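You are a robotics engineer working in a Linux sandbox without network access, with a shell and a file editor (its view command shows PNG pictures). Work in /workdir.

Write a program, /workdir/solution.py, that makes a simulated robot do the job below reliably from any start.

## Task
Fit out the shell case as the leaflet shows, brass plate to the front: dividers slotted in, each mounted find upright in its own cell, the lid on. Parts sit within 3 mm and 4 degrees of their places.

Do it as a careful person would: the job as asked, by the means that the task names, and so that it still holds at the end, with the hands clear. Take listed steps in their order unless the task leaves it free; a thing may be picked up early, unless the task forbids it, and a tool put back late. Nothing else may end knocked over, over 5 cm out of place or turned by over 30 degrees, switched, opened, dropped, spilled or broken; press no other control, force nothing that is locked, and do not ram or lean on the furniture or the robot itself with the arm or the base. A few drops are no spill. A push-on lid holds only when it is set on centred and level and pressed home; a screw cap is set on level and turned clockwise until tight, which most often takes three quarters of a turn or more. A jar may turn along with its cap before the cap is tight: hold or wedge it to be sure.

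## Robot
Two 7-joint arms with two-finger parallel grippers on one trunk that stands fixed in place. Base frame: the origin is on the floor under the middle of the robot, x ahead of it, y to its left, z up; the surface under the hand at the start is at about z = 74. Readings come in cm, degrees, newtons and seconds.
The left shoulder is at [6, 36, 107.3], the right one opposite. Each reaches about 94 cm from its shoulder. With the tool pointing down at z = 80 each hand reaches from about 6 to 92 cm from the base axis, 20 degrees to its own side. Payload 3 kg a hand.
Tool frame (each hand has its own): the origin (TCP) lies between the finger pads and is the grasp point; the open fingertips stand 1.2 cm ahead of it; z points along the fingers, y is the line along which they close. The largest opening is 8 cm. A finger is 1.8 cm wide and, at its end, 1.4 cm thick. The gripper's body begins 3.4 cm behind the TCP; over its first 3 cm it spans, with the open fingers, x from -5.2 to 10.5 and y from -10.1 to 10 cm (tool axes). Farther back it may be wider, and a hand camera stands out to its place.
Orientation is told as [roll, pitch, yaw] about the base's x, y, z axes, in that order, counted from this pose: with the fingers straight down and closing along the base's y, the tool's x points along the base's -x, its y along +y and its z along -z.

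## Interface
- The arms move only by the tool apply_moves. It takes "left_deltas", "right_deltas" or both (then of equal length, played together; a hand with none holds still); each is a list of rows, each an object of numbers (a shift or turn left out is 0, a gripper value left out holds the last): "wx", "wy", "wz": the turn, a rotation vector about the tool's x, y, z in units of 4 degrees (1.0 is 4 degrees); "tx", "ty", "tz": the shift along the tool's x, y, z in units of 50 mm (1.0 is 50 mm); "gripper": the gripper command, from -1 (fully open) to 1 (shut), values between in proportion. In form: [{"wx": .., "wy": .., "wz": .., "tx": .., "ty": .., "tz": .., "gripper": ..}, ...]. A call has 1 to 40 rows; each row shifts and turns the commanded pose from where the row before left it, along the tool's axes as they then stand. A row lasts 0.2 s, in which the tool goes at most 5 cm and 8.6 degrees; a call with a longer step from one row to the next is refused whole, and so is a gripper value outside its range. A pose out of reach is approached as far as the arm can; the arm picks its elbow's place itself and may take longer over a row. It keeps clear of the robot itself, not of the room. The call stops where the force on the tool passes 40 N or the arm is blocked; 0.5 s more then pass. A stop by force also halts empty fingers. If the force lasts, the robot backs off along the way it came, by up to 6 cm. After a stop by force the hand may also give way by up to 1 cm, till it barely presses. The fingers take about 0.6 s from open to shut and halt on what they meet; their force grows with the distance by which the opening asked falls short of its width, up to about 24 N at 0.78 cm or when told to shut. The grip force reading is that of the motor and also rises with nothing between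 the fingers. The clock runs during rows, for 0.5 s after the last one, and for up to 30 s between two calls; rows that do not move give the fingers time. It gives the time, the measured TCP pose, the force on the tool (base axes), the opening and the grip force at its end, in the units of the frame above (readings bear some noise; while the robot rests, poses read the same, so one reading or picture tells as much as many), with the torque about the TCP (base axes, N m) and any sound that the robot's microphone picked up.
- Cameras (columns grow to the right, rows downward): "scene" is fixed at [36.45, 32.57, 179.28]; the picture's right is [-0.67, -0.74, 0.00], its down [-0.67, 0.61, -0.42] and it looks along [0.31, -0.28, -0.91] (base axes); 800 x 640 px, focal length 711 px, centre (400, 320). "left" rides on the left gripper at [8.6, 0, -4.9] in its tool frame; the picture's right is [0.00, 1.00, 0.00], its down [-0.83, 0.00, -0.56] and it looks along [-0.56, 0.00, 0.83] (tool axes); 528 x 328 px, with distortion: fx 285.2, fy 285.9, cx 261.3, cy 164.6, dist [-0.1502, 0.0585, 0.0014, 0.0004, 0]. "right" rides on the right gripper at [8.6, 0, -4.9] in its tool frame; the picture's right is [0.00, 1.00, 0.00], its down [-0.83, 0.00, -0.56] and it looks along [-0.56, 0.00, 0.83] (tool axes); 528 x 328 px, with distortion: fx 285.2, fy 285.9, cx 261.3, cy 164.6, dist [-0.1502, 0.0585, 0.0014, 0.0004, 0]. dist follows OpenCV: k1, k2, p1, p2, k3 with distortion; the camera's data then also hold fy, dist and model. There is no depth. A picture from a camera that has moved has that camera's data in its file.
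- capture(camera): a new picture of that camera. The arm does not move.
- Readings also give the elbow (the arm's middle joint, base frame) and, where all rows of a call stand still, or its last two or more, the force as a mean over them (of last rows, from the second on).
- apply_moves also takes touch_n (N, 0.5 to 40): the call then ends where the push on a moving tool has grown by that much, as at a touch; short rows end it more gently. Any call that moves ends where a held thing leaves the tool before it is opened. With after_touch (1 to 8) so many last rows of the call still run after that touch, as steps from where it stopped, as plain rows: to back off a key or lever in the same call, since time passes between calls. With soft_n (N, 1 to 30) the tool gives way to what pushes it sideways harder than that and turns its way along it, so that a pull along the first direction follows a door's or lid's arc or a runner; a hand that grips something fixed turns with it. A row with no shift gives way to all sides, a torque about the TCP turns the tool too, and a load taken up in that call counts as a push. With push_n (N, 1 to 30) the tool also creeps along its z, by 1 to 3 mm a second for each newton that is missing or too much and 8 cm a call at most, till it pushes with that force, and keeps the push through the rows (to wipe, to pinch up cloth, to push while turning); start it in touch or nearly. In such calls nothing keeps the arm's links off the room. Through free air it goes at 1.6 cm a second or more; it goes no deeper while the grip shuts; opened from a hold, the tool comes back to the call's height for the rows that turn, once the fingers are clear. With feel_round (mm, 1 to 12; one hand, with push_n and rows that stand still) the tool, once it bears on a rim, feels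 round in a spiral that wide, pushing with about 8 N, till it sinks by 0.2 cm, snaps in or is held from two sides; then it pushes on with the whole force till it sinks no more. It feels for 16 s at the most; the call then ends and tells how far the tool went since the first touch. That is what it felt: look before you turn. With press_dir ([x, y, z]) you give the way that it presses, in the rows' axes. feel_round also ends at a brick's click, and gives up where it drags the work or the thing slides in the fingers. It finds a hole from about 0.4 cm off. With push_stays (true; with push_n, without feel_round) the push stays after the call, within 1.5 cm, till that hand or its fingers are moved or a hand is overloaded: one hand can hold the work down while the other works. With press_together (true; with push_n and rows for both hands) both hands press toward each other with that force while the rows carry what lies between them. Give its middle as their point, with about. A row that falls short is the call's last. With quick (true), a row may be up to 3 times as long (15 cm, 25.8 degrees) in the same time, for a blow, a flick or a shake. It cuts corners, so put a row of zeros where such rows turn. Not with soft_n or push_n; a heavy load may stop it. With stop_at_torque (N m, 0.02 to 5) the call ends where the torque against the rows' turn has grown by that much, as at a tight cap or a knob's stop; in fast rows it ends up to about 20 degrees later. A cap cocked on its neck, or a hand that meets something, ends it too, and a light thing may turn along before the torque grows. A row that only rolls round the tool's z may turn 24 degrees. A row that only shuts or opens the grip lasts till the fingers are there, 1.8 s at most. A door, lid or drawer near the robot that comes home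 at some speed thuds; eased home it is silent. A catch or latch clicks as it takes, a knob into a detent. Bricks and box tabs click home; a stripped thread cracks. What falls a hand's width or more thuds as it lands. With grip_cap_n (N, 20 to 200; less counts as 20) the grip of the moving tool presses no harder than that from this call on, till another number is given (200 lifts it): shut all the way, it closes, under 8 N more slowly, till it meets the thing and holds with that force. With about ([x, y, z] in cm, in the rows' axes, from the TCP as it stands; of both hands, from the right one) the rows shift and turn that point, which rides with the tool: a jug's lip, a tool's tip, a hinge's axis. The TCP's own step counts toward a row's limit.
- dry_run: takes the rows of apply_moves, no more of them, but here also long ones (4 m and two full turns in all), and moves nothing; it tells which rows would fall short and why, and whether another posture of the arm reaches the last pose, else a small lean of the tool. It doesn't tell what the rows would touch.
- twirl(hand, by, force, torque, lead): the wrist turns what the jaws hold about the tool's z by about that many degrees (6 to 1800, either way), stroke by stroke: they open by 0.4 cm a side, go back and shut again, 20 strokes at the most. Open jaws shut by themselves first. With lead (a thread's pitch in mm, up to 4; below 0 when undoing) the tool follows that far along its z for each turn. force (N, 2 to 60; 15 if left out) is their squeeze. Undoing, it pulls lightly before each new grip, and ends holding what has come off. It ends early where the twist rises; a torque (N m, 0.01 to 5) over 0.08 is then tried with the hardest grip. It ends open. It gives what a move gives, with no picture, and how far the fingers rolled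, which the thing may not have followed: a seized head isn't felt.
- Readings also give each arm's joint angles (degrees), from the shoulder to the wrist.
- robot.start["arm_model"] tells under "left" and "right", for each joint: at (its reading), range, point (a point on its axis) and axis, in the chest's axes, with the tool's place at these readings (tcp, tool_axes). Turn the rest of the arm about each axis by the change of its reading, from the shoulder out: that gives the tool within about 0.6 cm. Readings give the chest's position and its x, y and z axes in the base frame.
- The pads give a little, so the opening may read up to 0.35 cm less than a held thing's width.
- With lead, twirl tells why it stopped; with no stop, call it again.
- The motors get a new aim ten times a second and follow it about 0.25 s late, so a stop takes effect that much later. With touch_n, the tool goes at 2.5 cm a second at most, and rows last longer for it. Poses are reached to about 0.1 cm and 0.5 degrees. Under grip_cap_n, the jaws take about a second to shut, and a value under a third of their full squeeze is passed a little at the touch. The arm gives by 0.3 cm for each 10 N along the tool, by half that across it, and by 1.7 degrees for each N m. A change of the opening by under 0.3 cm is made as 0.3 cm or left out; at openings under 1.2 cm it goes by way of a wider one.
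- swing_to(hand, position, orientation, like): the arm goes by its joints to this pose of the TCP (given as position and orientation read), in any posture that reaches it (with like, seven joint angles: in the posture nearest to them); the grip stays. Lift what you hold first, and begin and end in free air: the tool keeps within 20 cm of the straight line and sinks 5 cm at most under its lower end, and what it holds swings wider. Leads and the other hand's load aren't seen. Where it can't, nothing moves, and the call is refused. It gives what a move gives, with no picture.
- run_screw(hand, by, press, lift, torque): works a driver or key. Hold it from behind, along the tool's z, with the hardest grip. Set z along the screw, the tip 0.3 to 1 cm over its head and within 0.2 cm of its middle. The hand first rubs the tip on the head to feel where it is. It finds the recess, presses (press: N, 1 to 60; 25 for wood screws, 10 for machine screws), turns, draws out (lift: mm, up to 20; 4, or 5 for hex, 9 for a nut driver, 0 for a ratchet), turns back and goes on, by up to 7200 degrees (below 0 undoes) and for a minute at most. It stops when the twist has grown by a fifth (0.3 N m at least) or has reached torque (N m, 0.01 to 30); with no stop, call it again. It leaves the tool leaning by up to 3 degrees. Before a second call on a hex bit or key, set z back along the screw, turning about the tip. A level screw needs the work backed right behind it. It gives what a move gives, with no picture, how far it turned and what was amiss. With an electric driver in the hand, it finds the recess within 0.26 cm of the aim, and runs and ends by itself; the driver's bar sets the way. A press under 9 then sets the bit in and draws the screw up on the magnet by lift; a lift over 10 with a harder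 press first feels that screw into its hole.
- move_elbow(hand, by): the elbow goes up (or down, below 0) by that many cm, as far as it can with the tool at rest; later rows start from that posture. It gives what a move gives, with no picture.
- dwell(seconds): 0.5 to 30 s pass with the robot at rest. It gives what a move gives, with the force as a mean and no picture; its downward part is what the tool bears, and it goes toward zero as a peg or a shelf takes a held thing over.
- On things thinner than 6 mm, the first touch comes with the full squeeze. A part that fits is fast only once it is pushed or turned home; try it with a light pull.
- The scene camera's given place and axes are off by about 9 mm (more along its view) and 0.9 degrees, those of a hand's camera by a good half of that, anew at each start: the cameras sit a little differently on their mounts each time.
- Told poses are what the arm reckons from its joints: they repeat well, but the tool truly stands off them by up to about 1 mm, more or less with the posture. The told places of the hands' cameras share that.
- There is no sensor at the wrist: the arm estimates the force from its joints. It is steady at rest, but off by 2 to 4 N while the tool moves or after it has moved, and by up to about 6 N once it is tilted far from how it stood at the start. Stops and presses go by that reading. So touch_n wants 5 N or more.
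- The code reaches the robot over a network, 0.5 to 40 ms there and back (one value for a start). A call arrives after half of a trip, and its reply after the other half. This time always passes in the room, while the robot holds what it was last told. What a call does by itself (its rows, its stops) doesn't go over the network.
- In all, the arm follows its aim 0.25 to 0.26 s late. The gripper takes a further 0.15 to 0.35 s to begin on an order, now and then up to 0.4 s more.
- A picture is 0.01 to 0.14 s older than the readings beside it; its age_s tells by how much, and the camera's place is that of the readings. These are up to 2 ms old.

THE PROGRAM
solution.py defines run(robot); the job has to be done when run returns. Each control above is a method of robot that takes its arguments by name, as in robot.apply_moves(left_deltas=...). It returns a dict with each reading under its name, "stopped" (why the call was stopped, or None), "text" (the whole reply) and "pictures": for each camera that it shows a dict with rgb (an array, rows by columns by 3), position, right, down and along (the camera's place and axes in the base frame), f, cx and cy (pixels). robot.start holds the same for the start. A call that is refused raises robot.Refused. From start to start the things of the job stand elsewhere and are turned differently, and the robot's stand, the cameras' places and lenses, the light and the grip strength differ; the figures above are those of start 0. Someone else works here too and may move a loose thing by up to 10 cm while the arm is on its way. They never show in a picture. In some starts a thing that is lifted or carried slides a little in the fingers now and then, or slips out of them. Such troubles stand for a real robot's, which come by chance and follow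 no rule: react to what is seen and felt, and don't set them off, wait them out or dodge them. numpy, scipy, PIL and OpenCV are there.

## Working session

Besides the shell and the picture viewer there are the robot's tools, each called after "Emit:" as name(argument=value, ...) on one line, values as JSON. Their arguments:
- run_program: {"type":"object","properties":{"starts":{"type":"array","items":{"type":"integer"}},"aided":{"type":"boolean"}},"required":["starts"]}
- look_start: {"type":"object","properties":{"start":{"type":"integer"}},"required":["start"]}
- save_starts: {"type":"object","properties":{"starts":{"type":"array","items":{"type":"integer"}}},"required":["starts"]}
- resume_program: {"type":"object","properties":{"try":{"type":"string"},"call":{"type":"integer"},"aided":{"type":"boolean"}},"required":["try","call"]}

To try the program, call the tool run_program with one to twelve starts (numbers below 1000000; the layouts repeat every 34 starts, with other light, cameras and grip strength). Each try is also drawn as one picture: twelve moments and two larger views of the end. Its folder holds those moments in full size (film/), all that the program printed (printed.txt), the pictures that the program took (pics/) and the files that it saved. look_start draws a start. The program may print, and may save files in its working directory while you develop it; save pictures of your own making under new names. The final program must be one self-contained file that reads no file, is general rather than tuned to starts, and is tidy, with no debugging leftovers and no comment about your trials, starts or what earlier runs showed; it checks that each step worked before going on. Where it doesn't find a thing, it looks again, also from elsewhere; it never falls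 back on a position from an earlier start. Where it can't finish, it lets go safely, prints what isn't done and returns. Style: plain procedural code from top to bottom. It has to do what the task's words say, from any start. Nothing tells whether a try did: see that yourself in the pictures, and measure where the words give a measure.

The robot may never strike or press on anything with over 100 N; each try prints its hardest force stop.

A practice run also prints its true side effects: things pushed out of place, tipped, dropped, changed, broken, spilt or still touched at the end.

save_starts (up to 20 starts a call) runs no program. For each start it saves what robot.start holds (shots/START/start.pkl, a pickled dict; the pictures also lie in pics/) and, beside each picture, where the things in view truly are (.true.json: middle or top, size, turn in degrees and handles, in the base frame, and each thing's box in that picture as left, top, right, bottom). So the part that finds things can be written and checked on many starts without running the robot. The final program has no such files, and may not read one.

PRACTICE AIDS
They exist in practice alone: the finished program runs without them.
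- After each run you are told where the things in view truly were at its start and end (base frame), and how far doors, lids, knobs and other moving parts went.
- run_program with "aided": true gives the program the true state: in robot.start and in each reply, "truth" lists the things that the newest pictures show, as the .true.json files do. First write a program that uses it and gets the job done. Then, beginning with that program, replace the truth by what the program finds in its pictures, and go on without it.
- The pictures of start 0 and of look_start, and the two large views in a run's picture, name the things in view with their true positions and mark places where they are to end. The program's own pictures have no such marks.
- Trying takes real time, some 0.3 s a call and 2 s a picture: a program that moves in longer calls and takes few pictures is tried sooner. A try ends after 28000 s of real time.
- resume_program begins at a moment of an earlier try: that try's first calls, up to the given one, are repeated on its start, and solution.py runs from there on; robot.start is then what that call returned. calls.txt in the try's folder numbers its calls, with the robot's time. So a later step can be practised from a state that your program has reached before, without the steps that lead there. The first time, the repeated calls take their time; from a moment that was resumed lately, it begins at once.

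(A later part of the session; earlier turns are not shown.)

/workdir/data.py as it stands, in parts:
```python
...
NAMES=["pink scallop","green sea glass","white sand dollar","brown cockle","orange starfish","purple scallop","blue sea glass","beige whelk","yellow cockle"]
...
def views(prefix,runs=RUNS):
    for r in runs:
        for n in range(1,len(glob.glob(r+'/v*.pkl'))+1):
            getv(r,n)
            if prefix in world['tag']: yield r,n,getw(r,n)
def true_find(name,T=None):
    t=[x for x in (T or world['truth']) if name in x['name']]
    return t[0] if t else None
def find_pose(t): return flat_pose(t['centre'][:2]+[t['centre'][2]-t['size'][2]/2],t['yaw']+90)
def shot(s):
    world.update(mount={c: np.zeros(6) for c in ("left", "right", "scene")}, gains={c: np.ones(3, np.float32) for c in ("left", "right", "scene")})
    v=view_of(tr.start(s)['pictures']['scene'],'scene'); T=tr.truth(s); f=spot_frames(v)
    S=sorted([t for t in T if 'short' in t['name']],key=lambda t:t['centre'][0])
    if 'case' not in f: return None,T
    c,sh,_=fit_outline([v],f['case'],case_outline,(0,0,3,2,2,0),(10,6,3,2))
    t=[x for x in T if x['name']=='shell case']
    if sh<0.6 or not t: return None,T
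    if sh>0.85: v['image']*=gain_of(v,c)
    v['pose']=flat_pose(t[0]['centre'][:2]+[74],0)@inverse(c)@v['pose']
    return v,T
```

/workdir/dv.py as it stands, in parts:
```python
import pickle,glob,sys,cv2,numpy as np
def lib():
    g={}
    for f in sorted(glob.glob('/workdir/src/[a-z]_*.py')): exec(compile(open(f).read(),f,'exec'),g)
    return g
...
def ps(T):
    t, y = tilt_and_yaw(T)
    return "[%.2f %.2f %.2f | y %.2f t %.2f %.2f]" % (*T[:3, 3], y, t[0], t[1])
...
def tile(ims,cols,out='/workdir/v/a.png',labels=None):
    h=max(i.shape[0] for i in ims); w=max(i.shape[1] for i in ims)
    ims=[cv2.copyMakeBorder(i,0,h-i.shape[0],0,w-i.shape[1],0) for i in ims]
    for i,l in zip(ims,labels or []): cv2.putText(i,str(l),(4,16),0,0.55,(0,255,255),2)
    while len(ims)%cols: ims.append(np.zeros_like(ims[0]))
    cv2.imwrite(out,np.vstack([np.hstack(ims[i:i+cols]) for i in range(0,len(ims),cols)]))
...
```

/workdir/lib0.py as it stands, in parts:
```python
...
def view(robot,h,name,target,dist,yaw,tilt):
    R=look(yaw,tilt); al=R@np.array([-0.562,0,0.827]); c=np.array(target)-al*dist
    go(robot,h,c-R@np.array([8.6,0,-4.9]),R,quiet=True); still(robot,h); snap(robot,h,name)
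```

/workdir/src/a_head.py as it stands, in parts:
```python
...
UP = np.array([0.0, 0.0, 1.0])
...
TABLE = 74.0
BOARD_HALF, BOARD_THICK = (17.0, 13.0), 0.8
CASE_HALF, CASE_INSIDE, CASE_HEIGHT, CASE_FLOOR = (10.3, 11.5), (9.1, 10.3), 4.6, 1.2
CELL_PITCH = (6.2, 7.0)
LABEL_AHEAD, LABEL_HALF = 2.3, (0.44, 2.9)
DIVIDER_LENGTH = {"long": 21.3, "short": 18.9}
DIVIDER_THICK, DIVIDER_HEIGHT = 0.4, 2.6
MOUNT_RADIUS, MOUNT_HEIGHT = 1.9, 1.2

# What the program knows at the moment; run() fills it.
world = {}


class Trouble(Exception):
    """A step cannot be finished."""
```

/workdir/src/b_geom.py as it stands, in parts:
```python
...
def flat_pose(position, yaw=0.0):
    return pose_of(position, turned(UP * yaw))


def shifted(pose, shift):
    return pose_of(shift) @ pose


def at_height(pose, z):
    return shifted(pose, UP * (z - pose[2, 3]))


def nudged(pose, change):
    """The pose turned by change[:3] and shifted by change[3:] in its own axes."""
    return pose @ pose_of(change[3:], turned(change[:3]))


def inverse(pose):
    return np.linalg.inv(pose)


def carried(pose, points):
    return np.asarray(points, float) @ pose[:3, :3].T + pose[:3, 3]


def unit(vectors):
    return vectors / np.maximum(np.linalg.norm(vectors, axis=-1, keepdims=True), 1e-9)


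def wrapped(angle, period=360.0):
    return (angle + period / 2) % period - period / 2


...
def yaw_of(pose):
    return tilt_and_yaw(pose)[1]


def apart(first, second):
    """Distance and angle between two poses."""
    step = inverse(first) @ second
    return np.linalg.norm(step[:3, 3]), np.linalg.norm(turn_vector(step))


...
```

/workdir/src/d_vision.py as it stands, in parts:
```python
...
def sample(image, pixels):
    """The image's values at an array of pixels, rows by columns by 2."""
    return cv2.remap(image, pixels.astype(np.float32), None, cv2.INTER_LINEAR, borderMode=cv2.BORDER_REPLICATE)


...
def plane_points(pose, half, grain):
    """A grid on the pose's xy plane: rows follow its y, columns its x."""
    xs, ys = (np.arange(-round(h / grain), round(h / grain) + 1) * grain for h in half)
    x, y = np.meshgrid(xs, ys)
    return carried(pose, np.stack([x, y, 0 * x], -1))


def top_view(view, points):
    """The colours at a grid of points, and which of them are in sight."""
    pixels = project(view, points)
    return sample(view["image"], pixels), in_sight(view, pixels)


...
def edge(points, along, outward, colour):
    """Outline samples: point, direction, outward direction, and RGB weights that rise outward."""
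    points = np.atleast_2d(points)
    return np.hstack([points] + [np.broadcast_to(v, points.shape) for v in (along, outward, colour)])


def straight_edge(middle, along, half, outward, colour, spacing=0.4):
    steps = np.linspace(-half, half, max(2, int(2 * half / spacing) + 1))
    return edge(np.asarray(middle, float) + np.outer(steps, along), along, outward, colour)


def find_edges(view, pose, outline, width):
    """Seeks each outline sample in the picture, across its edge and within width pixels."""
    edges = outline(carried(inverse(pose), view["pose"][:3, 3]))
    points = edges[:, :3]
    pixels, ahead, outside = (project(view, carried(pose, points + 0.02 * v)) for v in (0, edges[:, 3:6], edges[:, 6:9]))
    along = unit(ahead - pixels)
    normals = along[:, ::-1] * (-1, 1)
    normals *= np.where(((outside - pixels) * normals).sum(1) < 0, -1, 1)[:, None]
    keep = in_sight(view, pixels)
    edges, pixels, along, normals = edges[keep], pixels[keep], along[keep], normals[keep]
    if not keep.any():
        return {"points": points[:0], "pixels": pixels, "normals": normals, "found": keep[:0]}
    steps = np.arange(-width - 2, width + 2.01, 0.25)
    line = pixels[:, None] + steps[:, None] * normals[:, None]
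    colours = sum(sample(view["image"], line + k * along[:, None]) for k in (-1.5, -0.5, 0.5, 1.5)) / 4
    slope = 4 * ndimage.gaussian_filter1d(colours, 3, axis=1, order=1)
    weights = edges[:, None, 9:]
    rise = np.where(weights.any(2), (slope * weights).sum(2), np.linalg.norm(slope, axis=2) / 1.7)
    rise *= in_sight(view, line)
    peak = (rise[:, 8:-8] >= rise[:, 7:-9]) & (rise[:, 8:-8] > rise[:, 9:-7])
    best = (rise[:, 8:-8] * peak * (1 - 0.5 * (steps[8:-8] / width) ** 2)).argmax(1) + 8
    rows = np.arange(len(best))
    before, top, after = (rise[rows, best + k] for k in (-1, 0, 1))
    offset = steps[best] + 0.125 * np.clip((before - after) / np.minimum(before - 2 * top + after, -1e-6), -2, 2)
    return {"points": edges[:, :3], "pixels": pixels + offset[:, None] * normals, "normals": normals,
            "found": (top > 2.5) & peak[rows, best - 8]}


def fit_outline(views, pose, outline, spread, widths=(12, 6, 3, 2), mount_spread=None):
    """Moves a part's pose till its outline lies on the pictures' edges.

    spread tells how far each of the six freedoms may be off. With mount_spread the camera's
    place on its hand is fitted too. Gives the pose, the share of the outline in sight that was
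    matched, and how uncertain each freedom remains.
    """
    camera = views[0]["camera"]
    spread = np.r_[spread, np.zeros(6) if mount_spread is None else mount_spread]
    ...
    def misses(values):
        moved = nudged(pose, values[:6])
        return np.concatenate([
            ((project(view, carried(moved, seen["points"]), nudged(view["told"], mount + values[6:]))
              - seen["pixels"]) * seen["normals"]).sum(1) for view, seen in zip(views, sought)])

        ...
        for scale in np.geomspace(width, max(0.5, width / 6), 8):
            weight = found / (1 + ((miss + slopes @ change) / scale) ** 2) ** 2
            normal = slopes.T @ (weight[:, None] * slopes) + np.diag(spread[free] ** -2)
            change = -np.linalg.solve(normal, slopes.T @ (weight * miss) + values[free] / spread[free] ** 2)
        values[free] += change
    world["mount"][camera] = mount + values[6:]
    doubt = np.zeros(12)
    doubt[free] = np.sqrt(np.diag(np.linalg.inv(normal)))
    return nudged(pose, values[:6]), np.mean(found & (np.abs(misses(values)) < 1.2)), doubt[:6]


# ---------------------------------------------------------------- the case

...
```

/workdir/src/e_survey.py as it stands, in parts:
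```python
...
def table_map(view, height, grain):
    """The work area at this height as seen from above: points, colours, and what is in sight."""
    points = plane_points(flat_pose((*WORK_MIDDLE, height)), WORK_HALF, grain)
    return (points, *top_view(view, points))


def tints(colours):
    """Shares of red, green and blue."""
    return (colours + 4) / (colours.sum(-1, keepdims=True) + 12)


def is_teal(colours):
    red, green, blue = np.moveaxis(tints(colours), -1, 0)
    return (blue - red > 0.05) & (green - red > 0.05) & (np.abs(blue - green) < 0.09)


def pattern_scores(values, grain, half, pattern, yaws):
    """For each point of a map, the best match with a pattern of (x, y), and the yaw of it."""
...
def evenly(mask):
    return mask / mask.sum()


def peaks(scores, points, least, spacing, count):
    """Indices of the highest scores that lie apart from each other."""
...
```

```bash
cd /workdir && python3 - <<'E'
import re
# split vision: generic stays in d_vision, part outlines go to e_parts, searching to f_survey
s=open('src/d_vision.py').read()
i=s.index('# ---------------------------------------------------------------- the case')
open('old_case_part.txt','w').write(s[i:])
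s=s[:i].rstrip()+'\n'
s=s.replace('''    edges = outline(carried(inverse(pose), view["pose"][:3, 3]))
    points = edges[:, :3]
''','''    edges = outline(carried(inverse(pose), view["pose"][:3, 3]))
    edges = edges[~hidden(carried(pose, edges[:, :3]), view["pose"][:3, 3], view.get("screens", []))]
    points = edges[:, :3]
''')
s=s.replace('''def find_edges(''','''def hidden(points, eye, boxes):
    """Which points lie behind one of the boxes, each a pose of its middle and half sizes."""
    behind = np.zeros(len(points), bool)
    for pose, half in boxes:
        start, end = carried(inverse(pose), eye), carried(inverse(pose), points)
        with np.errstate(divide="ignore", invalid="ignore"):
            low, high = ((side * (np.array(half) - 0.03) - start) / (end - start) for side in (-1, 1))
        enter, leave = np.minimum(low, high).max(1), np.maximum(low, high).min(1)
        behind |= (enter < leave) & (enter < 1) & (leave > 0)
    return behind


def find_edges(''')
open('src/d_vision.py','w').write(s)
E
mv src/e_survey.py src/f_survey.py
cat >> src/a_head.py <<'E'
E
python3 - <<'E'
s=open('/workdir/src/a_head.py').read()
s=s.replace('''MOUNT_RADIUS, MOUNT_HEIGHT = 1.9, 1.2
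''','''MOUNT_RADIUS, MOUNT_HEIGHT = 1.9, 1.2
LID_LIP, LID_TOP, LID_FRAME, KNOB_TOP = 0.6, 1.4, 1.9, 3.4
FELT = np.array([170.0, 157.0, 122.0])

# The leaflet's plan: where the dividers stand, and the finds from the far left to the near right.
SLOTS = [("long", (3.1, 0.0), 0.0), ("long", (-3.1, 0.0), 0.0), ("short", (0.0, 3.5), 90.0), ("short", (0.0, -3.5), 90.0)]
FINDS = ["pink scallop", "green sea glass", "white sand dollar",
         "brown cockle", "orange starfish", "purple scallop",
         "blue sea glass", "beige whelk", "yellow cockle"]

# Per find: red and blue share and brightness of the shell, dark share near it and farther out.
FIND_LOOKS = {"pink scallop": (0.45, 0.26, 1.13, 0.06, 0), "purple scallop": (0.36, 0.37, 0.75, 0.12, 0),
              "green sea glass": (0.26, 0.30, 0.82, 0.52, 0), "blue sea glass": (0.21, 0.46, 0.90, 0.57, 0),
              "brown cockle": (0.46, 0.22, 0.71, 0.31, 0), "yellow cockle": (0.45, 0.16, 1.12, 0.25, 0),
              "white sand dollar": (0.35, 0.31, 1.33, 0.15, 0), "orange starfish": (0.50, 0.17, 1.28, 0.28, 0),
              "beige whelk": (0.40, 0.26, 1.08, 0.60, 0)}
LOOKS_SPREAD = (0.02, 0.02, 0.18, 0.11, 0.1)
''')
open('/workdir/src/a_head.py','w').write(s)
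E
cat > src/e_parts.py <<'E'


# ---------------------------------------------------------------- the parts' outlines

WARMER = (1.0, 0.0, -1.0)
REDDER = (1.0, -1.0, 0.0)
GREENER = (-0.5, 1.0, -0.5)
LESS_BLUE = (0.0, 0.0, -1.0)
BRIGHTER = (0.4, 0.4, 0.2)
ON_TABLE = (0, 0, 3, 2, 2, 0)


def walls():
    """For each wall of an upright box: its axis, its outward direction and its direction."""
    return [(k, side * np.eye(3)[k], np.eye(3)[1 - k]) for k in (0, 1) for side in (-1, 1)]


def box_outline(eye, half, bottom, top, colour, spacing=0.4):
    """The silhouette of an upright box as seen from the eye."""
    edges = []
    for k, outward, along in walls():
        facing = eye @ outward > half[k]
        edges.append(straight_edge(outward * half[k] + UP * (bottom if facing else top), along,
                                   max(half[1 - k] - 0.4, 0.4 * half[1 - k]), outward, colour, spacing))
        for side in (-1, 1):
            if facing and side * eye @ along < half[1 - k]:
                corner = outward * half[k] + side * along * half[1 - k] + UP * (top + bottom) / 2
                edges.append(straight_edge(corner, UP, 0.35 * (top - bottom), side * along, colour, 0.3))
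    return np.vstack(edges)


def opening_outline(eye, half, bottom, top, middles, length):
    """Stretches of the border of what the eye sees through a teal frame."""
    edges = []
    for k, outward, along in walls():
        base = outward * half[k] + UP * (top if eye @ outward > half[k] else bottom)
        edges += [straight_edge(base + along * middle, along, length[1 - k] / 2, -outward, WARMER)
                  for middle in np.multiply(middles, CELL_PITCH[1 - k])]
    return np.vstack(edges)


def through_rim(edges, eye, half, height):
    """Those edges that the eye sees through a frame's opening."""
    at_rim = edges[:, :3] + (eye - edges[:, :3]) * ((height - edges[:, 2]) / (eye[2] - edges[:, 2]))[:, None]
    return edges[(edges[:, 2] >= height) | (np.abs(at_rim[:, :2]) < np.array(half) - 0.15).all(1)]


def case_outline(eye):
    inner = opening_outline(eye, CASE_INSIDE, CASE_FLOOR + 0.02, CASE_HEIGHT, (-1, 0, 1), np.array(CELL_PITCH) - 1.4)
    return np.vstack([box_outline(eye, CASE_HALF, 0, CASE_HEIGHT, WARMER), through_rim(inner, eye, CASE_INSIDE, CASE_HEIGHT)])


def empty_case_outline(eye):
    """The case with the labels on its floor."""
    labels = [straight_edge(np.array([row * CELL_PITCH[0] + LABEL_AHEAD, column * CELL_PITCH[1], CASE_FLOOR])
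                            + outward * LABEL_HALF[k], along, LABEL_HALF[1 - k] - 0.25, outward, LESS_BLUE, 0.7)
              for k, outward, along in walls() for row in (-1, 0, 1) for column in (-1, 0, 1)]
    return np.vstack([case_outline(eye), through_rim(np.vstack(labels), eye, CASE_INSIDE, CASE_HEIGHT)])


def lid_outline(eye):
    inside = np.array(CASE_HALF) - LID_FRAME
    inner = opening_outline(eye, inside, 0, LID_TOP, (0,), 2 * inside - 1)
    return np.vstack([box_outline(eye, CASE_HALF, LID_LIP, LID_TOP, WARMER), through_rim(inner, eye, inside, LID_TOP)])


def board_outline(eye):
    return box_outline(eye, BOARD_HALF, 0, BOARD_THICK, REDDER, 0.8)


def divider_outline(kind):
    return lambda eye: box_outline(eye, (DIVIDER_THICK / 2, DIVIDER_LENGTH[kind] / 2), 0, DIVIDER_HEIGHT, WARMER, 0.3)


def mount_outline(eye):
    """The silhouette of a find's dark mount."""
    angles = np.radians(np.arange(0, 360, 7.5))
    outward = np.stack([np.cos(angles), np.sin(angles), 0 * angles], 1)
    facing = outward @ eye - MOUNT_RADIUS
    rim = MOUNT_RADIUS * outward + np.where(facing > 0, 0, MOUNT_HEIGHT)[:, None] * UP
    return edge(rim, np.cross(UP, outward), outward, BRIGHTER)


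def scallop_outline(eye):
    """The scallop's rim, and its mount where that shows beyond it."""
    half = np.array(SCALLOP_RIM)
    corners = np.c_[np.vstack([half[:-1], half[::-1] * (1, -1)]), np.full(2 * len(half) - 1, SCALLOP_HEIGHT)]
    rim = [straight_edge((a + b) / 2, unit(b - a), 0.4 * np.linalg.norm(b - a), np.cross(unit(b - a), UP), GREENER, 0.15)
           for a, b in zip(corners, corners[1:])]
    mount = mount_outline(eye)
    level = mount[:, :3] + (eye - mount[:, :3]) * ((SCALLOP_HEIGHT - mount[:, 2]) / (eye[2] - mount[:, 2]))[:, None]
    shape = corners[:, :2].astype(np.float32)
    shown = [cv2.pointPolygonTest(shape, (float(x), float(y)), True) < -0.12 for x, y, _ in level]
    return np.vstack(rim + [mount[shown]])


def find_outline(name):
    return scallop_outline if "scallop" in name else mount_outline


def ring_colours(view, pose, height, radii):
    """The colours on rings round a find's middle, at every half degree."""
    angles = np.radians(np.arange(0, 360, 0.5))
    rings = np.stack([np.outer(radii, np.cos(angles)), np.outer(radii, np.sin(angles)),
                      np.full((len(radii), len(angles)), height)], -1)
    return top_view(view, carried(pose, rings))[0], rings


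def shell_turn(view, name, pose):
    """By how much a find is turned against the given pose, from a view from above."""
    kind = name.split(maxsplit=1)[1]
    if kind in HINGE:
        radii = np.arange(0.5, 1.35, 0.025)
        colours, rings = ring_colours(view, pose, 1.7, radii)
        shade = ndimage.gaussian_filter(np.log(colours.sum(-1) + 1), (1, 3), mode=("nearest", "wrap"))
        slope = np.gradient(shade, radii, axis=0) + 1j * np.gradient(shade, np.radians(0.5), axis=1) / radii[:, None]
        seen = -slope ** 2 / (np.abs(slope) ** 2 + np.median(np.abs(slope)) ** 2)
        place = rings[..., 0] + 1j * rings[..., 1]
        rib = (place - HINGE[kind]) / place
        expected = (rib / np.abs(rib)) ** 2 * (np.abs(place - HINGE[kind]) > 0.7)
        match = np.fft.ifft(np.fft.fft(seen) * np.fft.fft(expected).conj()).real.sum(0)
    else:
        if kind == "sand dollar":
            shade = ring_colours(view, pose, 1.8, np.arange(0.4, 1.0, 0.025))[0].sum(-1)
            seen = ndimage.grey_closing(shade, (1, 31), mode="wrap") - shade
        else:
            value = ring_colours(view, pose, 1.5, np.arange(0.3, 1.8, 0.025))[0].max(-1)
            low, high = np.percentile(value, (12, 88))
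            seen = np.clip(4 * (value - low) / (high - low) - 0.8, 0, 1)
        expected = np.fft.rfft(SHELL_SHAPE[name])
        match = np.fft.irfft(np.fft.rfft(seen.mean(0))[:len(expected)] * expected.conj(), 720)
    return wrapped(0.5 * match.argmax(), SHELL_PERIOD.get(name, 360))
E
cat > t10.py <<'E'
from data import *
prof={n:[] for n in NAMES}; rims=[]
for r,n,v in views('top '):
    name=world['tag'].split('mounted ')[1]; t=true_find(name)
    if t is None or t['tilt']: continue
    P=find_pose(t)
    if 'scallop' not in name:
        Q,s,_=fit_outline([v],P,mount_outline,(0,0,0,1,1,0.5),(4,2,1.5)); print(name,'%.2f'%s,(Q-P)[:3,3]); P=at_height(Q,Q[2,3])
    if name.split()[1] in ('sea','whelk','starfish'):
        value = ring_colours(v, P, 1.5, np.arange(0.3, 1.8, 0.025))[0].max(-1)
        low, high = np.percentile(value, (12, 88)); seen = np.clip(4 * (value - low) / (high - low) - 0.8, 0, 1)
        f=np.fft.rfft(0.3+1.5*seen.mean(0))[:7]/720*12; f[6]=0; prof[name].append(np.fft.irfft(f,12))
    if 'scallop' in name:
        R=np.arange(1,2.5,0.01); c=ring_colours(v,P,1.35,R)[0]@np.array(GREENER)
        c=ndimage.gaussian_filter(c,(3,4)); rims.append(R[np.gradient(c,axis=0).argmax(0)])
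for n,p in prof.items():
    if p: print(n,np.mean(p,0),np.std(p,0).max())
m=np.median(rims,0); m=(m+np.roll(m[::-1],1))/2; m=ndimage.uniform_filter1d(m,21,mode='wrap')
print([(a,round(m[2*a]*np.cos(np.radians(a)),2),round(m[2*a]*np.sin(np.radians(a)),2)) for a in range(0,181,10)])
E
python3 t10.py | sed 's/np.float64//g'
```

```text
green sea glass 1.00 [-0.06  0.08 -0.11]
beige whelk 1.00 [-0.05  0.08 -0.18]
blue sea glass 1.00 [-0.07  0.09 -0.11]
yellow cockle 1.00 [-0.07  0.08 -0.15]
orange starfish 0.92 [-0.06  0.07 -0.11]
white sand dollar 1.00 [-0.05  0.09 -0.14]
green sea glass 1.00 [ 0.08 -0.05 -0.11]
brown cockle 1.00 [-0.   -0.03 -0.18]
beige whelk 1.00 [ 0.07 -0.03 -0.17]
yellow cockle 1.00 [ 0.07 -0.04 -0.18]
orange starfish 1.00 [ 0.06 -0.09 -0.12]
blue sea glass 1.00 [ 0.07 -0.02 -0.1 ]
white sand dollar 1.00 [ 0.06 -0.04 -0.13]
brown cockle 1.00 [-0.09  0.07 -0.17]
green sea glass 1.00 [-0.11  0.07 -0.08]
beige whelk 1.00 [-0.07  0.1  -0.14]
yellow cockle 1.00 [-0.07  0.1  -0.17]
orange starfish 0.96 [-0.01  0.1  -0.08]
white sand dollar 1.00 [-0.03  0.11 -0.11]
blue sea glass 0.98 [-0.01  0.07 -0.1 ]
green sea glass 0.94 [-0.01  0.08 -0.09]
brown cockle 1.00 [ 0.02  0.08 -0.16]
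beige whelk 1.00 [ 0.04  0.11 -0.13]
yellow cockle 1.00 [ 0.05  0.11 -0.15]
white sand dollar 0.98 [ 0.06  0.03 -0.14]
orange starfish 1.00 [ 0.1   0.05 -0.05]
blue sea glass 0.98 [ 0.08  0.07 -0.04]
green sea glass [1.16 0.96 0.98 1.31 1.53 1.16 0.97 0.97 1.37 1.66 1.39 1.34] 0.1006443522514205
orange starfish [1.79 1.17 1.56 1.43 1.24 1.8  1.13 1.76 1.45 1.53 1.63 1.12] 0.0479997634291361
blue sea glass [1.09 1.21 1.4  1.57 1.37 1.2  1.02 0.86 0.95 1.29 1.32 1.02] 0.06798501538962291
beige whelk [0.51 0.45 0.69 1.14 0.69 0.46 0.52 0.69 1.38 1.69 1.32 0.67] 0.06251192840711985
[(0, (1.71), (0.0)), (10, (1.71), (0.3)), (20, (1.65), (0.6)), (30, (1.35), (0.78)), (40, (1.18), (0.99)), (50, (1.05), (1.26)), (60, (0.9), (1.57)), (70, (0.66), (1.83)), (80, (0.35), (1.98)), (90, (0.0), (2.05)), (100, (-0.35), (2.01)), (110, (-0.69), (1.88)), (120, (-0.97), (1.68)), (130, (-1.19), (1.42)), (140, (-1.41), (1.18)), (150, (-1.5), (0.87)), (160, (-1.62), (0.59)), (170, (-1.62), (0.29)), (180, (-1.66), (0.0))]
```

```bash
cd /workdir && python3 - <<'E'
s=open('/workdir/src/a_head.py').read()
s=s.replace('''LOOKS_SPREAD = (0.02, 0.02, 0.18, 0.11, 0.1)
''','''LOOKS_SPREAD = (0.02, 0.02, 0.18, 0.11, 0.1)

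# The shells, turned as in the leaflet: where ribs meet, or the extent at evenly spaced angles.
HINGE = {"scallop": 1.55, "cockle": 1.5}
SHELL_SHAPE = {"green sea glass": (1.16, 0.96, 0.98, 1.31, 1.53, 1.16, 0.97, 0.97, 1.37, 1.66, 1.39, 1.34),
               "blue sea glass": (1.09, 1.21, 1.40, 1.57, 1.37, 1.20, 1.02, 0.86, 0.95, 1.29, 1.32, 1.02),
               "beige whelk": (0.51, 0.45, 0.69, 1.14, 0.69, 0.45, 0.51, 0.68, 1.35, 1.69, 1.35, 0.68),
               "orange starfish": (1.8, 1.1) * 5, "white sand dollar": (0.5, 0.0, 0.5, 1.0) * 5}
SHELL_PERIOD = {"orange starfish": 72, "white sand dollar": 72}
SCALLOP_HEIGHT = 1.35
SCALLOP_RIM = ((1.7, 0), (1.68, 0.65), (1.25, 0.8), (0.9, 1.57), (0.5, 1.93), (0, 2.05), (-0.69, 1.88),
               (-1.41, 1.18), (-1.62, 0.5), (-1.66, 0))
''')
open('/workdir/src/a_head.py','w').write(s)
s=open('/workdir/src/e_parts.py').read()
s=s.replace("rim = MOUNT_RADIUS * outward","rim = (MOUNT_RADIUS - 0.02) * outward")
open('/workdir/src/e_parts.py','w').write(s)
E
cat >> src/f_survey.py <<'E'


def spot_finds(view, names):
    """Rough poses of those of the named finds that a view shows."""
    points, colours, seen = table_map(view, TABLE + 2.2, 0.2)
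    plain = seen & ~is_teal(colours)
    if plain.sum() < 100:
        return {}
    value = colours.max(-1)
    level = np.percentile(value[plain], 60)
    dark = np.clip((0.57 - value / level) / 0.15, 0, 1) * plain
    radius = np.linalg.norm(plane_points(np.eye(4), (3.2, 3.2), 0.2), axis=-1)

    def mean(values, inner, outer):
        return cv2.filter2D(values.astype(np.float32), -1, evenly((radius >= inner) & (radius < outer)))

    shell = mean(colours * (1.02 - dark)[..., None], 0, 1) / mean(1.02 - dark, 0, 1)[..., None]
    looks = np.dstack([tints(shell)[..., ::2], shell.max(-1) / level, mean(dark, 1.1, 2.1), mean(dark, 2.6, 3.1)])
    found = {}
    for name in names:
        likeness = -(((looks - FIND_LOOKS[name]) / LOOKS_SPREAD) ** 2).sum(-1) - 99 * (mean(seen, 0, 1.5) < 0.9)
        for index in peaks(likeness, points, -14, 3, 4):
            pose = flat_pose((*points[index][:2], TABLE + BOARD_THICK))
            width = 1.2 * view["focal"][0] / np.linalg.norm(pose[:3, 3] - view["pose"][:3, 3])
            pose, share, _ = fit_outline([view], pose, mount_outline, (0, 0, 0, 1, 1, 0), (width, width / 2, 3),
                                         slack=width / 6)
            if share > (0.2 if "scallop" in name else 0.5):
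                found[name] = pose
                break
    return found


def divider_pattern(length):
    def pattern(x, y):
        along = np.abs(y) < length / 2
        return evenly(along & (np.abs(x) < 0.35)) - evenly((along & (np.abs(np.abs(x) - 2.4) < 0.3))
                                                           | ((np.abs(x) < 0.35) & (np.abs(np.abs(y) - length / 2 - 1.6) < 0.9)))
    return pattern


def spot_dividers(view, kind):
    """Poses of the dividers of a kind that stand upright in a view."""
    points, colours, seen = table_map(view, TABLE + 2.5, 0.25)
    tint = tints(colours)
    grey = np.clip(1.5 - np.abs(tint[..., 0] - tint[..., 2] - 0.03) / 0.04, 0, 1) * seen
    scores, yaws = pattern_scores(grey, 0.25, 14, divider_pattern(DIVIDER_LENGTH[kind]), np.arange(-90, 90, 2.0))
    found = []
    for index in peaks(scores, points, 0.35, 3.5, 8):
        pose = flat_pose((*points[index][:2], TABLE + BOARD_THICK), yaws[index])
        width = 1.2 * view["focal"][0] / np.linalg.norm(pose[:3, 3] - view["pose"][:3, 3])
        pose, share, _ = fit_outline([view], pose, divider_outline(kind), (0, 0, 2, 1, 1, 0), (width, width / 2, 3, 2))
        print(kind, scores[index].round(2), ps(pose), round(share, 2))
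        if share > 0.55 and all(apart(pose, other)[0] > 2 for other in found):
            found.append(pose)
    return found


def board_pattern(x, y):
    beyond = np.maximum(np.abs(x) - BOARD_HALF[0], np.abs(y) - BOARD_HALF[1])
    return evenly((beyond < 0) & (beyond > -2)) - evenly((beyond > 0) & (beyond < 2))


def spot_boards(view):
    """Rough poses of the pale boards in a view."""
    points, colours, seen = table_map(view, TABLE + BOARD_THICK, 0.4)
    tint = tints(colours)
    red = tint[..., 0] - tint[..., 1]
    pale = np.clip((0.085 - red) / 0.03, -1, 1) * (seen & (tint[..., 0] - tint[..., 2] > 0.07))
    scores, yaws = pattern_scores(pale, 0.4, 25, board_pattern, np.arange(-90, 90, 2.0))
    return [flat_pose((*points[index][:2], TABLE), yaws[index]) for index in peaks(scores, points, 0.6, 20, 2)]
E
python3 - <<'E'
s=open('/workdir/src/d_vision.py').read()
s=s.replace("widths=(12, 6, 3, 2), mount_spread=None):","widths=(12, 6, 3, 2), mount_spread=None, slack=0.0):")
s=s.replace("np.abs(misses(values)) < 1.2)","np.abs(misses(values)) < max(1.2, slack))")
open('/workdir/src/d_vision.py','w').write(s)
E
sed -i 's/^def lib():/def ps(T):\n    t, y = tilt_and_yaw(T)\n    return "[%.2f %.2f %.2f | y %.2f t %.2f %.2f]" % (*T[:3, 3], y, t[0], t[1])\ndef lib():/; s/    g={}/    g={"ps":ps}/' dv.py
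cat > t11.py <<'E'
from data import *
import time
def chk(tag,v,T):
    t0=time.process_time(); f=spot_finds(v,NAMES); o=''
    for n in NAMES:
        t=true_find(n,T)
        if t is None:
            if n in f: o+=' +%s%s'%(n[:6],f[n][:2,3].round(0))
            continue
        if n not in f: o+=' MISS '+n[:6]
        else:
            e=np.linalg.norm(f[n][:2,3]-t['centre'][:2])
            if e>0.7: o+=' %s:%.1f(t%d)'%(n[:6],e,t['tilt'])
    print(tag,o,'%.1fs'%(time.process_time()-t0))
for s in range(40):
    v,T=shot(s)
    if v is not None: chk(s,v,T)
for r,n,v in views('overview'):
    if world['tag']=='overview': chk(r,v,world['truth'])
for r,n,v in views('top '):
    name=world['tag'].split('mounted ')[1]; t=true_find(name)
    f=spot_finds(v,[name])
    if name not in f: print(r,n,name,'MISS'); continue
    P=f[name]; P=nudged(P,[0,0,shell_turn(v,name,P),0,0,0])
    P,s,_=fit_outline([v],P,find_outline(name),(0,0,0,1,1,0),(6,3,2)); P=nudged(P,[0,0,shell_turn(v,name,P),0,0,0])
    print(r[-7:],'%-18s'%name,t['tilt'],'%.2f'%s,P[:2,3]-t['centre'][:2],'yaw err %.1f'%wrapped(yaw_of(P)-t['yaw']-90,SHELL_PERIOD.get(name,360)))
E
python3 t11.py
```

```text
0  pink s:1.3(t0) MISS green  MISS white  MISS brown  orange:1.3(t0) purple:1.1(t0) MISS blue s MISS beige  yellow:17.4(t0) 0.5s
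2  pink s:1.9(t0) MISS green  MISS white  MISS brown  MISS orange purple:1.0(t0) MISS blue s MISS beige  MISS yellow 0.5s
3  MISS green  MISS white  MISS brown  MISS orange MISS blue s MISS beige  MISS yellow 0.5s
4  pink s:0.9(t0) green :1.5(t0) white :1.2(t0) brown :1.7(t0) orange:1.2(t0) purple:1.5(t0) blue s:1.5(t0) MISS beige  yellow:1.3(t0) 0.4s
5  MISS green  white :1.0(t0) orange:1.0(t0) purple:1.5(t0) blue s:1.0(t0) beige :1.0(t0) MISS yellow 0.4s
7  pink s:1.3(t0) green :1.1(t0) white :19.5(t0) brown :25.7(t0) orange:1.2(t0) purple:1.4(t0) MISS blue s beige :1.1(t0) yellow:1.1(t0) 0.4s
9  0.4s
12  pink s:1.7(t0) MISS green  MISS white  MISS brown  MISS orange purple:0.7(t0) MISS blue s MISS beige  yellow:15.2(t0) 0.5s
14  pink s:0.9(t0) MISS green  white :46.1(t0) MISS brown  MISS orange MISS blue s MISS beige  yellow:12.0(t0) 0.5s
15  0.5s
17  0.4s
21  pink s:1.1(t0) MISS green  MISS white  MISS brown  MISS orange MISS blue s MISS beige  yellow:14.5(t0) 0.5s
22  pink s:0.7(t0) green :1.1(t17) white :0.8(t0) brown :1.3(t0) orange:0.8(t0) purple:1.1(t0) blue s:1.1(t0) beige :1.0(t0) yellow:1.0(t0) 0.5s
25  MISS green  MISS white  MISS brown  orange:1.3(t0) purple:1.6(t0) MISS blue s beige :1.4(t0) yellow:1.6(t0) 0.5s
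27  pink s:1.3(t0) MISS green  MISS white  MISS brown  orange:1.4(t0) purple:1.1(t0) MISS blue s beige :36.1(t0) yellow:11.2(t0) 0.5s
31  pink s:0.8(t0) MISS green  white :1.2(t0) orange:1.3(t0) purple:1.2(t0) blue s:1.4(t0) MISS beige  yellow:1.3(t0) 0.4s
33  pink s:1.8(t0) green :45.0(t0) MISS white  brown :26.0(t24) orange:1.8(t0) purple:2.0(t0) MISS blue s beige :14.3(t0) yellow:8.5(t0) 0.4s
34  pink s:1.4(t0) green :1.3(t21) white :1.3(t0) brown :1.4(t0) orange:10.7(t0) purple:1.3(t0) blue s:1.4(t0) beige :1.3(t0) yellow:1.3(t0) 0.4s
35  pink s:1.3(t0) green :1.3(t0) white :1.2(t0) brown :27.6(t0) orange:1.2(t0) purple:1.0(t0) blue s:1.2(t0) beige :1.1(t0) yellow:1.2(t0) 0.5s
38  MISS green  white :92.2(t0) MISS brown  MISS orange purple:1.5(t0) MISS blue s MISS beige  MISS yellow 0.5s
39  pink s:1.3(t0) MISS green  white :60.6(t0) brown :0.8(t18) MISS orange purple:1.4(t0) MISS blue s MISS beige  yellow:13.0(t0) 0.5s
runs/010_start16  0.4s
runs/011_start1  0.4s
runs/011_start8  0.4s
runs/011_start64  0.4s
start16 purple scallop     18 0.40 [-0.01  0.09] yaw err -2.0
start16 brown cockle       22 0.50 [0.13 0.06] yaw err -3.5
start16 green sea glass    0 1.00 [-0.05  0.09] yaw err 0.0
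start16 pink scallop       0 0.92 [-0.08  0.06] yaw err -1.0
start16 beige whelk        0 1.00 [-0.04  0.08] yaw err -1.5
start16 blue sea glass     0 1.00 [-0.06  0.08] yaw err 3.0
start16 yellow cockle      0 1.00 [-0.06  0.08] yaw err -1.0
start16 orange starfish    0 0.92 [-0.05  0.07] yaw err 1.5
start16 white sand dollar  0 1.00 [-0.04  0.09] yaw err 0.5
_start1 green sea glass    0 1.00 [ 0.08 -0.05] yaw err -0.5
_start1 brown cockle       0 1.00 [-0.01 -0.02] yaw err -2.0
_start1 purple scallop     0 0.92 [ 0.05 -0.07] yaw err -1.5
_start1 pink scallop       0 0.86 [ 0.05 -0.12] yaw err 1.5
_start1 beige whelk        0 1.00 [ 0.07 -0.04] yaw err 0.5
_start1 yellow cockle      0 1.00 [ 0.07 -0.04] yaw err -1.0
_start1 orange starfish    0 1.00 [ 0.06 -0.09] yaw err 1.0
_start1 blue sea glass     0 1.00 [ 0.07 -0.03] yaw err -1.5
_start1 white sand dollar  0 1.00 [ 0.06 -0.04] yaw err 0.0
_start8 brown cockle       0 1.00 [-0.09  0.07] yaw err 2.0
_start8 green sea glass    0 0.50 [0.03 0.06] yaw err 0.0
_start8 purple scallop     0 0.84 [-0.1   0.08] yaw err 0.0
_start8 beige whelk        0 1.00 [-0.07  0.09] yaw err 0.5
_start8 pink scallop       0 0.83 [-0.09  0.05] yaw err 0.0
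_start8 yellow cockle      0 1.00 [-0.07  0.09] yaw err -1.5
_start8 orange starfish    0 0.96 [-0.01  0.09] yaw err 1.0
_start8 white sand dollar  0 1.00 [-0.03  0.1 ] yaw err 0.0
_start8 blue sea glass     0 0.98 [-0.01  0.06] yaw err 0.0
start64 purple scallop     21 0.31 [0.22 0.03] yaw err -23.0
start64 green sea glass    0 0.96 [-0.01  0.09] yaw err -0.5
start64 brown cockle       0 1.00 [0.02 0.09] yaw err -2.0
start64 pink scallop       0 0.89 [0.02 0.13] yaw err -0.5
start64 beige whelk        0 1.00 [0.05 0.11] yaw err -2.0
start64 yellow cockle      0 1.00 [0.06 0.12] yaw err -3.5
start64 white sand dollar  0 1.00 [0.1  0.09] yaw err 0.5
start64 orange starfish    0 0.98 [0.11 0.05] yaw err 0.5
start64 blue sea glass     0 0.92 [0.08 0.08] yaw err -1.0
```

```bash
cd /workdir && sed -i "s/    v\['pose'\]=flat_pose(t\[0\]\['centre'\]\[:2\]+\[74\],0)@inverse(c)@v\['pose'\]/    v['told']=v['pose']=flat_pose(t[0]['centre'][:2]+[74],0)@inverse(c)@v['pose']/" data.py && python3 t11.py | head -21; cat > t12.py <<'E'
from data import *
ims=[]
for kind in ('cockle','scallop'):
  for r,n,v in views('top '):
    name=world['tag'].split('mounted ')[1]; t=true_find(name)
    if kind not in name or t['tilt']: continue
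    P,s,_=fit_outline([v],find_pose(t),find_outline(name),(0,0,0,1,1,0),(6,3,2))
    c=ring_colours(v,P,1.4,np.arange(1.0,2.2,0.0125))[0]; ims.append(np.clip(c,0,255).astype(np.uint8)[:,:,::-1].copy())
    for a in range(0,720,20): ims[-1][:4+4*(a==360),a]=(0,255,255)
tile(ims,2)
E
python3 t12.py
```

```text
0  MISS white  0.5s
2  pink s:1.2(t0) 0.5s
3  0.5s
4  0.4s
5  0.4s
7  MISS brown  0.5s
9  0.4s
12  brown :0.9(t18) 0.4s
14  0.4s
15  0.4s
17  0.4s
21  0.4s
22  0.4s
25  0.4s
27  0.5s
31  0.5s
33  MISS white  brown :25.8(t24) MISS blue s beige :15.9(t0) 0.4s
34  0.4s
35  pink s:0.8(t0) 0.4s
38  0.4s
39  0.4s
```

View /workdir/v/a.png

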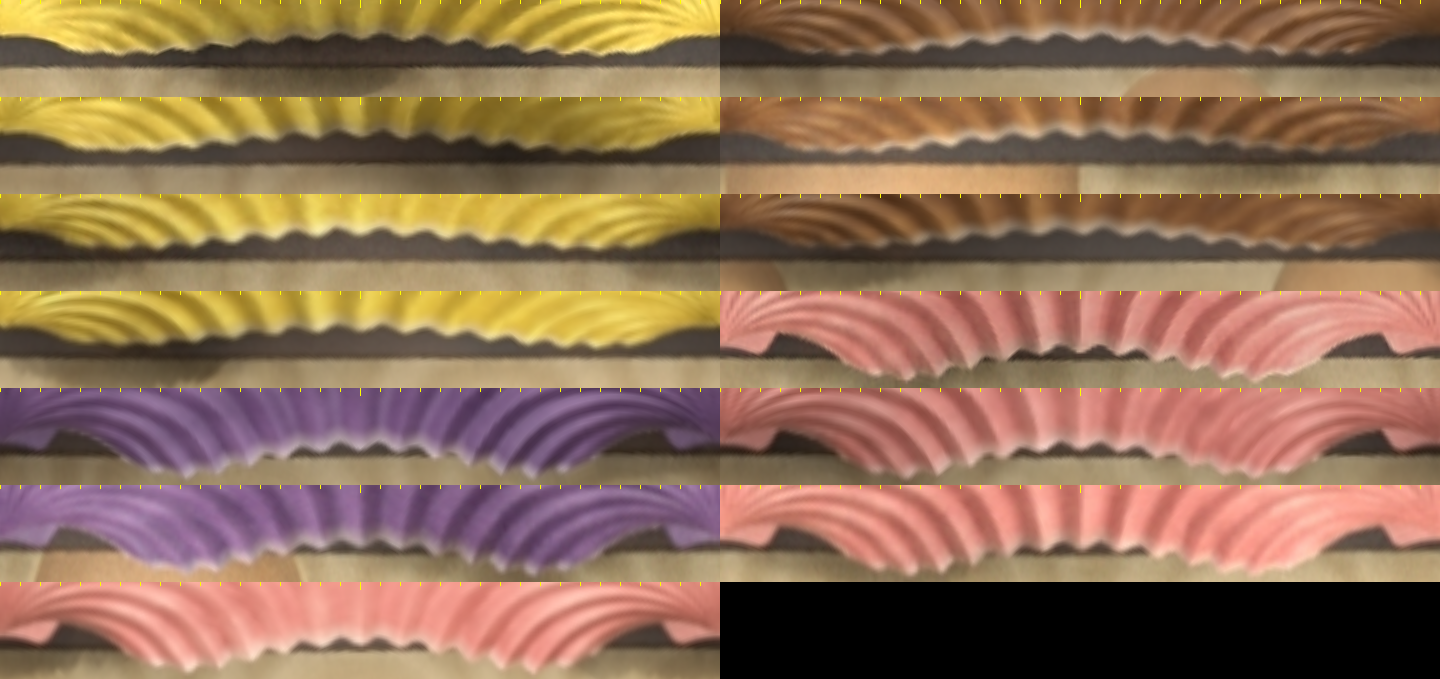

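```bash
cd /workdir && cat > t13.py <<'E'
from data import *
R=np.arange(0.3,2.0,0.01); P_={}
for r,n,v in views('top '):
    name=world['tag'].split('mounted ')[1]; t=true_find(name)
    if t['tilt'] or 'scallop' in name or 'dollar' in name: continue
    P=find_pose(t)
    if abs(P[2,3]-74)<0.3: continue
    P,s,_=fit_outline([v],P,find_outline(name),(0,0,0,1,1,0),(6,3,2))
    c,_=top_view(v,plane_points(shifted(P,UP*1.4),(2.2,2.2),0.01)); c=c@np.array([.3,.5,.3])
    key='cockle' if 'cockle' in name else name
    P_.setdefault(key,[]).append(c)
ims=[]
for k,L in P_.items():
    m=np.mean([np.log(c) for c in L],0)
    if k in('cockle',): m=(m+m[::-1])/2
    if 'whelk' in k: m=(m+m[:,::-1])/2
    if 'star' in k:
        m=np.mean([cv2.warpAffine(m,cv2.getRotationMatrix2D((220,220),72*i,1),(441,441),borderMode=cv2.BORDER_REPLICATE) for i in range(5)],0); m=(m+m[::-1])/2
    m=np.exp(m); a=np.radians(np.arange(0,360,1.0))
    pix=np.stack([220+100*np.outer(R,np.cos(a)),220+100*np.outer(R,np.sin(a))],-1)
    g=np.gradient(ndimage.gaussian_filter1d(sample(m.astype(np.float32),pix),2,axis=0),axis=0)
    val=sample(m.astype(np.float32),pix); dark=np.percentile(val[R<1.8],8)
    g[ndimage.shift(val,(-10,0),mode='nearest')>dark*1.45]=0; g[R>1.86]=0
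    rho=R[g.argmin(0)]; rho=ndimage.median_filter(rho,3,mode='wrap')
    pts=np.c_[rho*np.cos(a),rho*np.sin(a)].astype(np.float32)
    if k=='cockle': pts=pts[:181]
    if 'whelk' in k: pts=np.roll(pts,90,0)[:181]
    if 'star' in k: pts=pts[:37]
    ap=cv2.approxPolyDP(pts*100,1.6 if k=='cockle' else 3,len(pts)==360)[:,0]/100
    print(k,[tuple(np.round(p,2).tolist()) for p in ap.astype(float)])
    im=cv2.cvtColor(np.clip(m,0,255).astype(np.uint8),cv2.COLOR_GRAY2BGR); cv2.polylines(im,[(ap*100+220).round().astype(np.int32)],False,(0,0,255),1); ims.append(im[::-1].copy())
tile(ims,3)
E
python3 t13.py
```

```text
green sea glass [(0.06, -1.63), (0.45, -1.4), (0.9, -1.0), (1.15, -0.64), (1.25, -0.31), (1.12, 0.08), (0.56, 0.78), (-0.02, 1.31), (-0.29, 1.47), (-0.51, 1.48), (-0.69, 1.36), (-0.89, 1.06), (-0.99, 0.59), (-0.95, 0.13), (-0.75, -0.75), (-0.49, -1.43), (-0.26, -1.66)]
beige whelk [(-0.0, -1.74), (0.21, -1.68), (0.65, -1.22), (0.72, -0.89), (0.71, -0.69), (0.18, 0.91), (0.12, 1.31), (0.0, 1.36)]
blue sea glass [(0.47, -1.3), (0.72, -0.96), (0.98, -0.38), (1.09, 0.06), (1.11, 0.47), (0.99, 0.81), (0.68, 1.22), (0.27, 1.55), (-0.03, 1.63), (-0.34, 1.48), (-0.82, 0.97), (-0.99, 0.64), (-1.05, 0.3), (-0.9, -0.16), (-0.67, -0.54), (-0.32, -0.99), (-0.0, -1.29), (0.25, -1.4)]
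cockle [(1.44, 0.0), (1.33, 0.93), (1.21, 1.13), (0.82, 1.48), (0.64, 1.52), (0.38, 1.64), (0.29, 1.64), (0.11, 1.61), (-0.23, 1.62), (-0.43, 1.49), (-0.65, 1.45), (-0.72, 1.42), (-0.84, 1.24), (-1.07, 1.11), (-1.14, 1.03), (-1.2, 0.81), (-1.36, 0.63), (-1.41, 0.54), (-1.39, 0.3), (-1.49, 0.0)]
orange starfish [(1.75, 0.0), (1.7, 0.36), (1.5, 0.35), (0.93, 0.68)]
```

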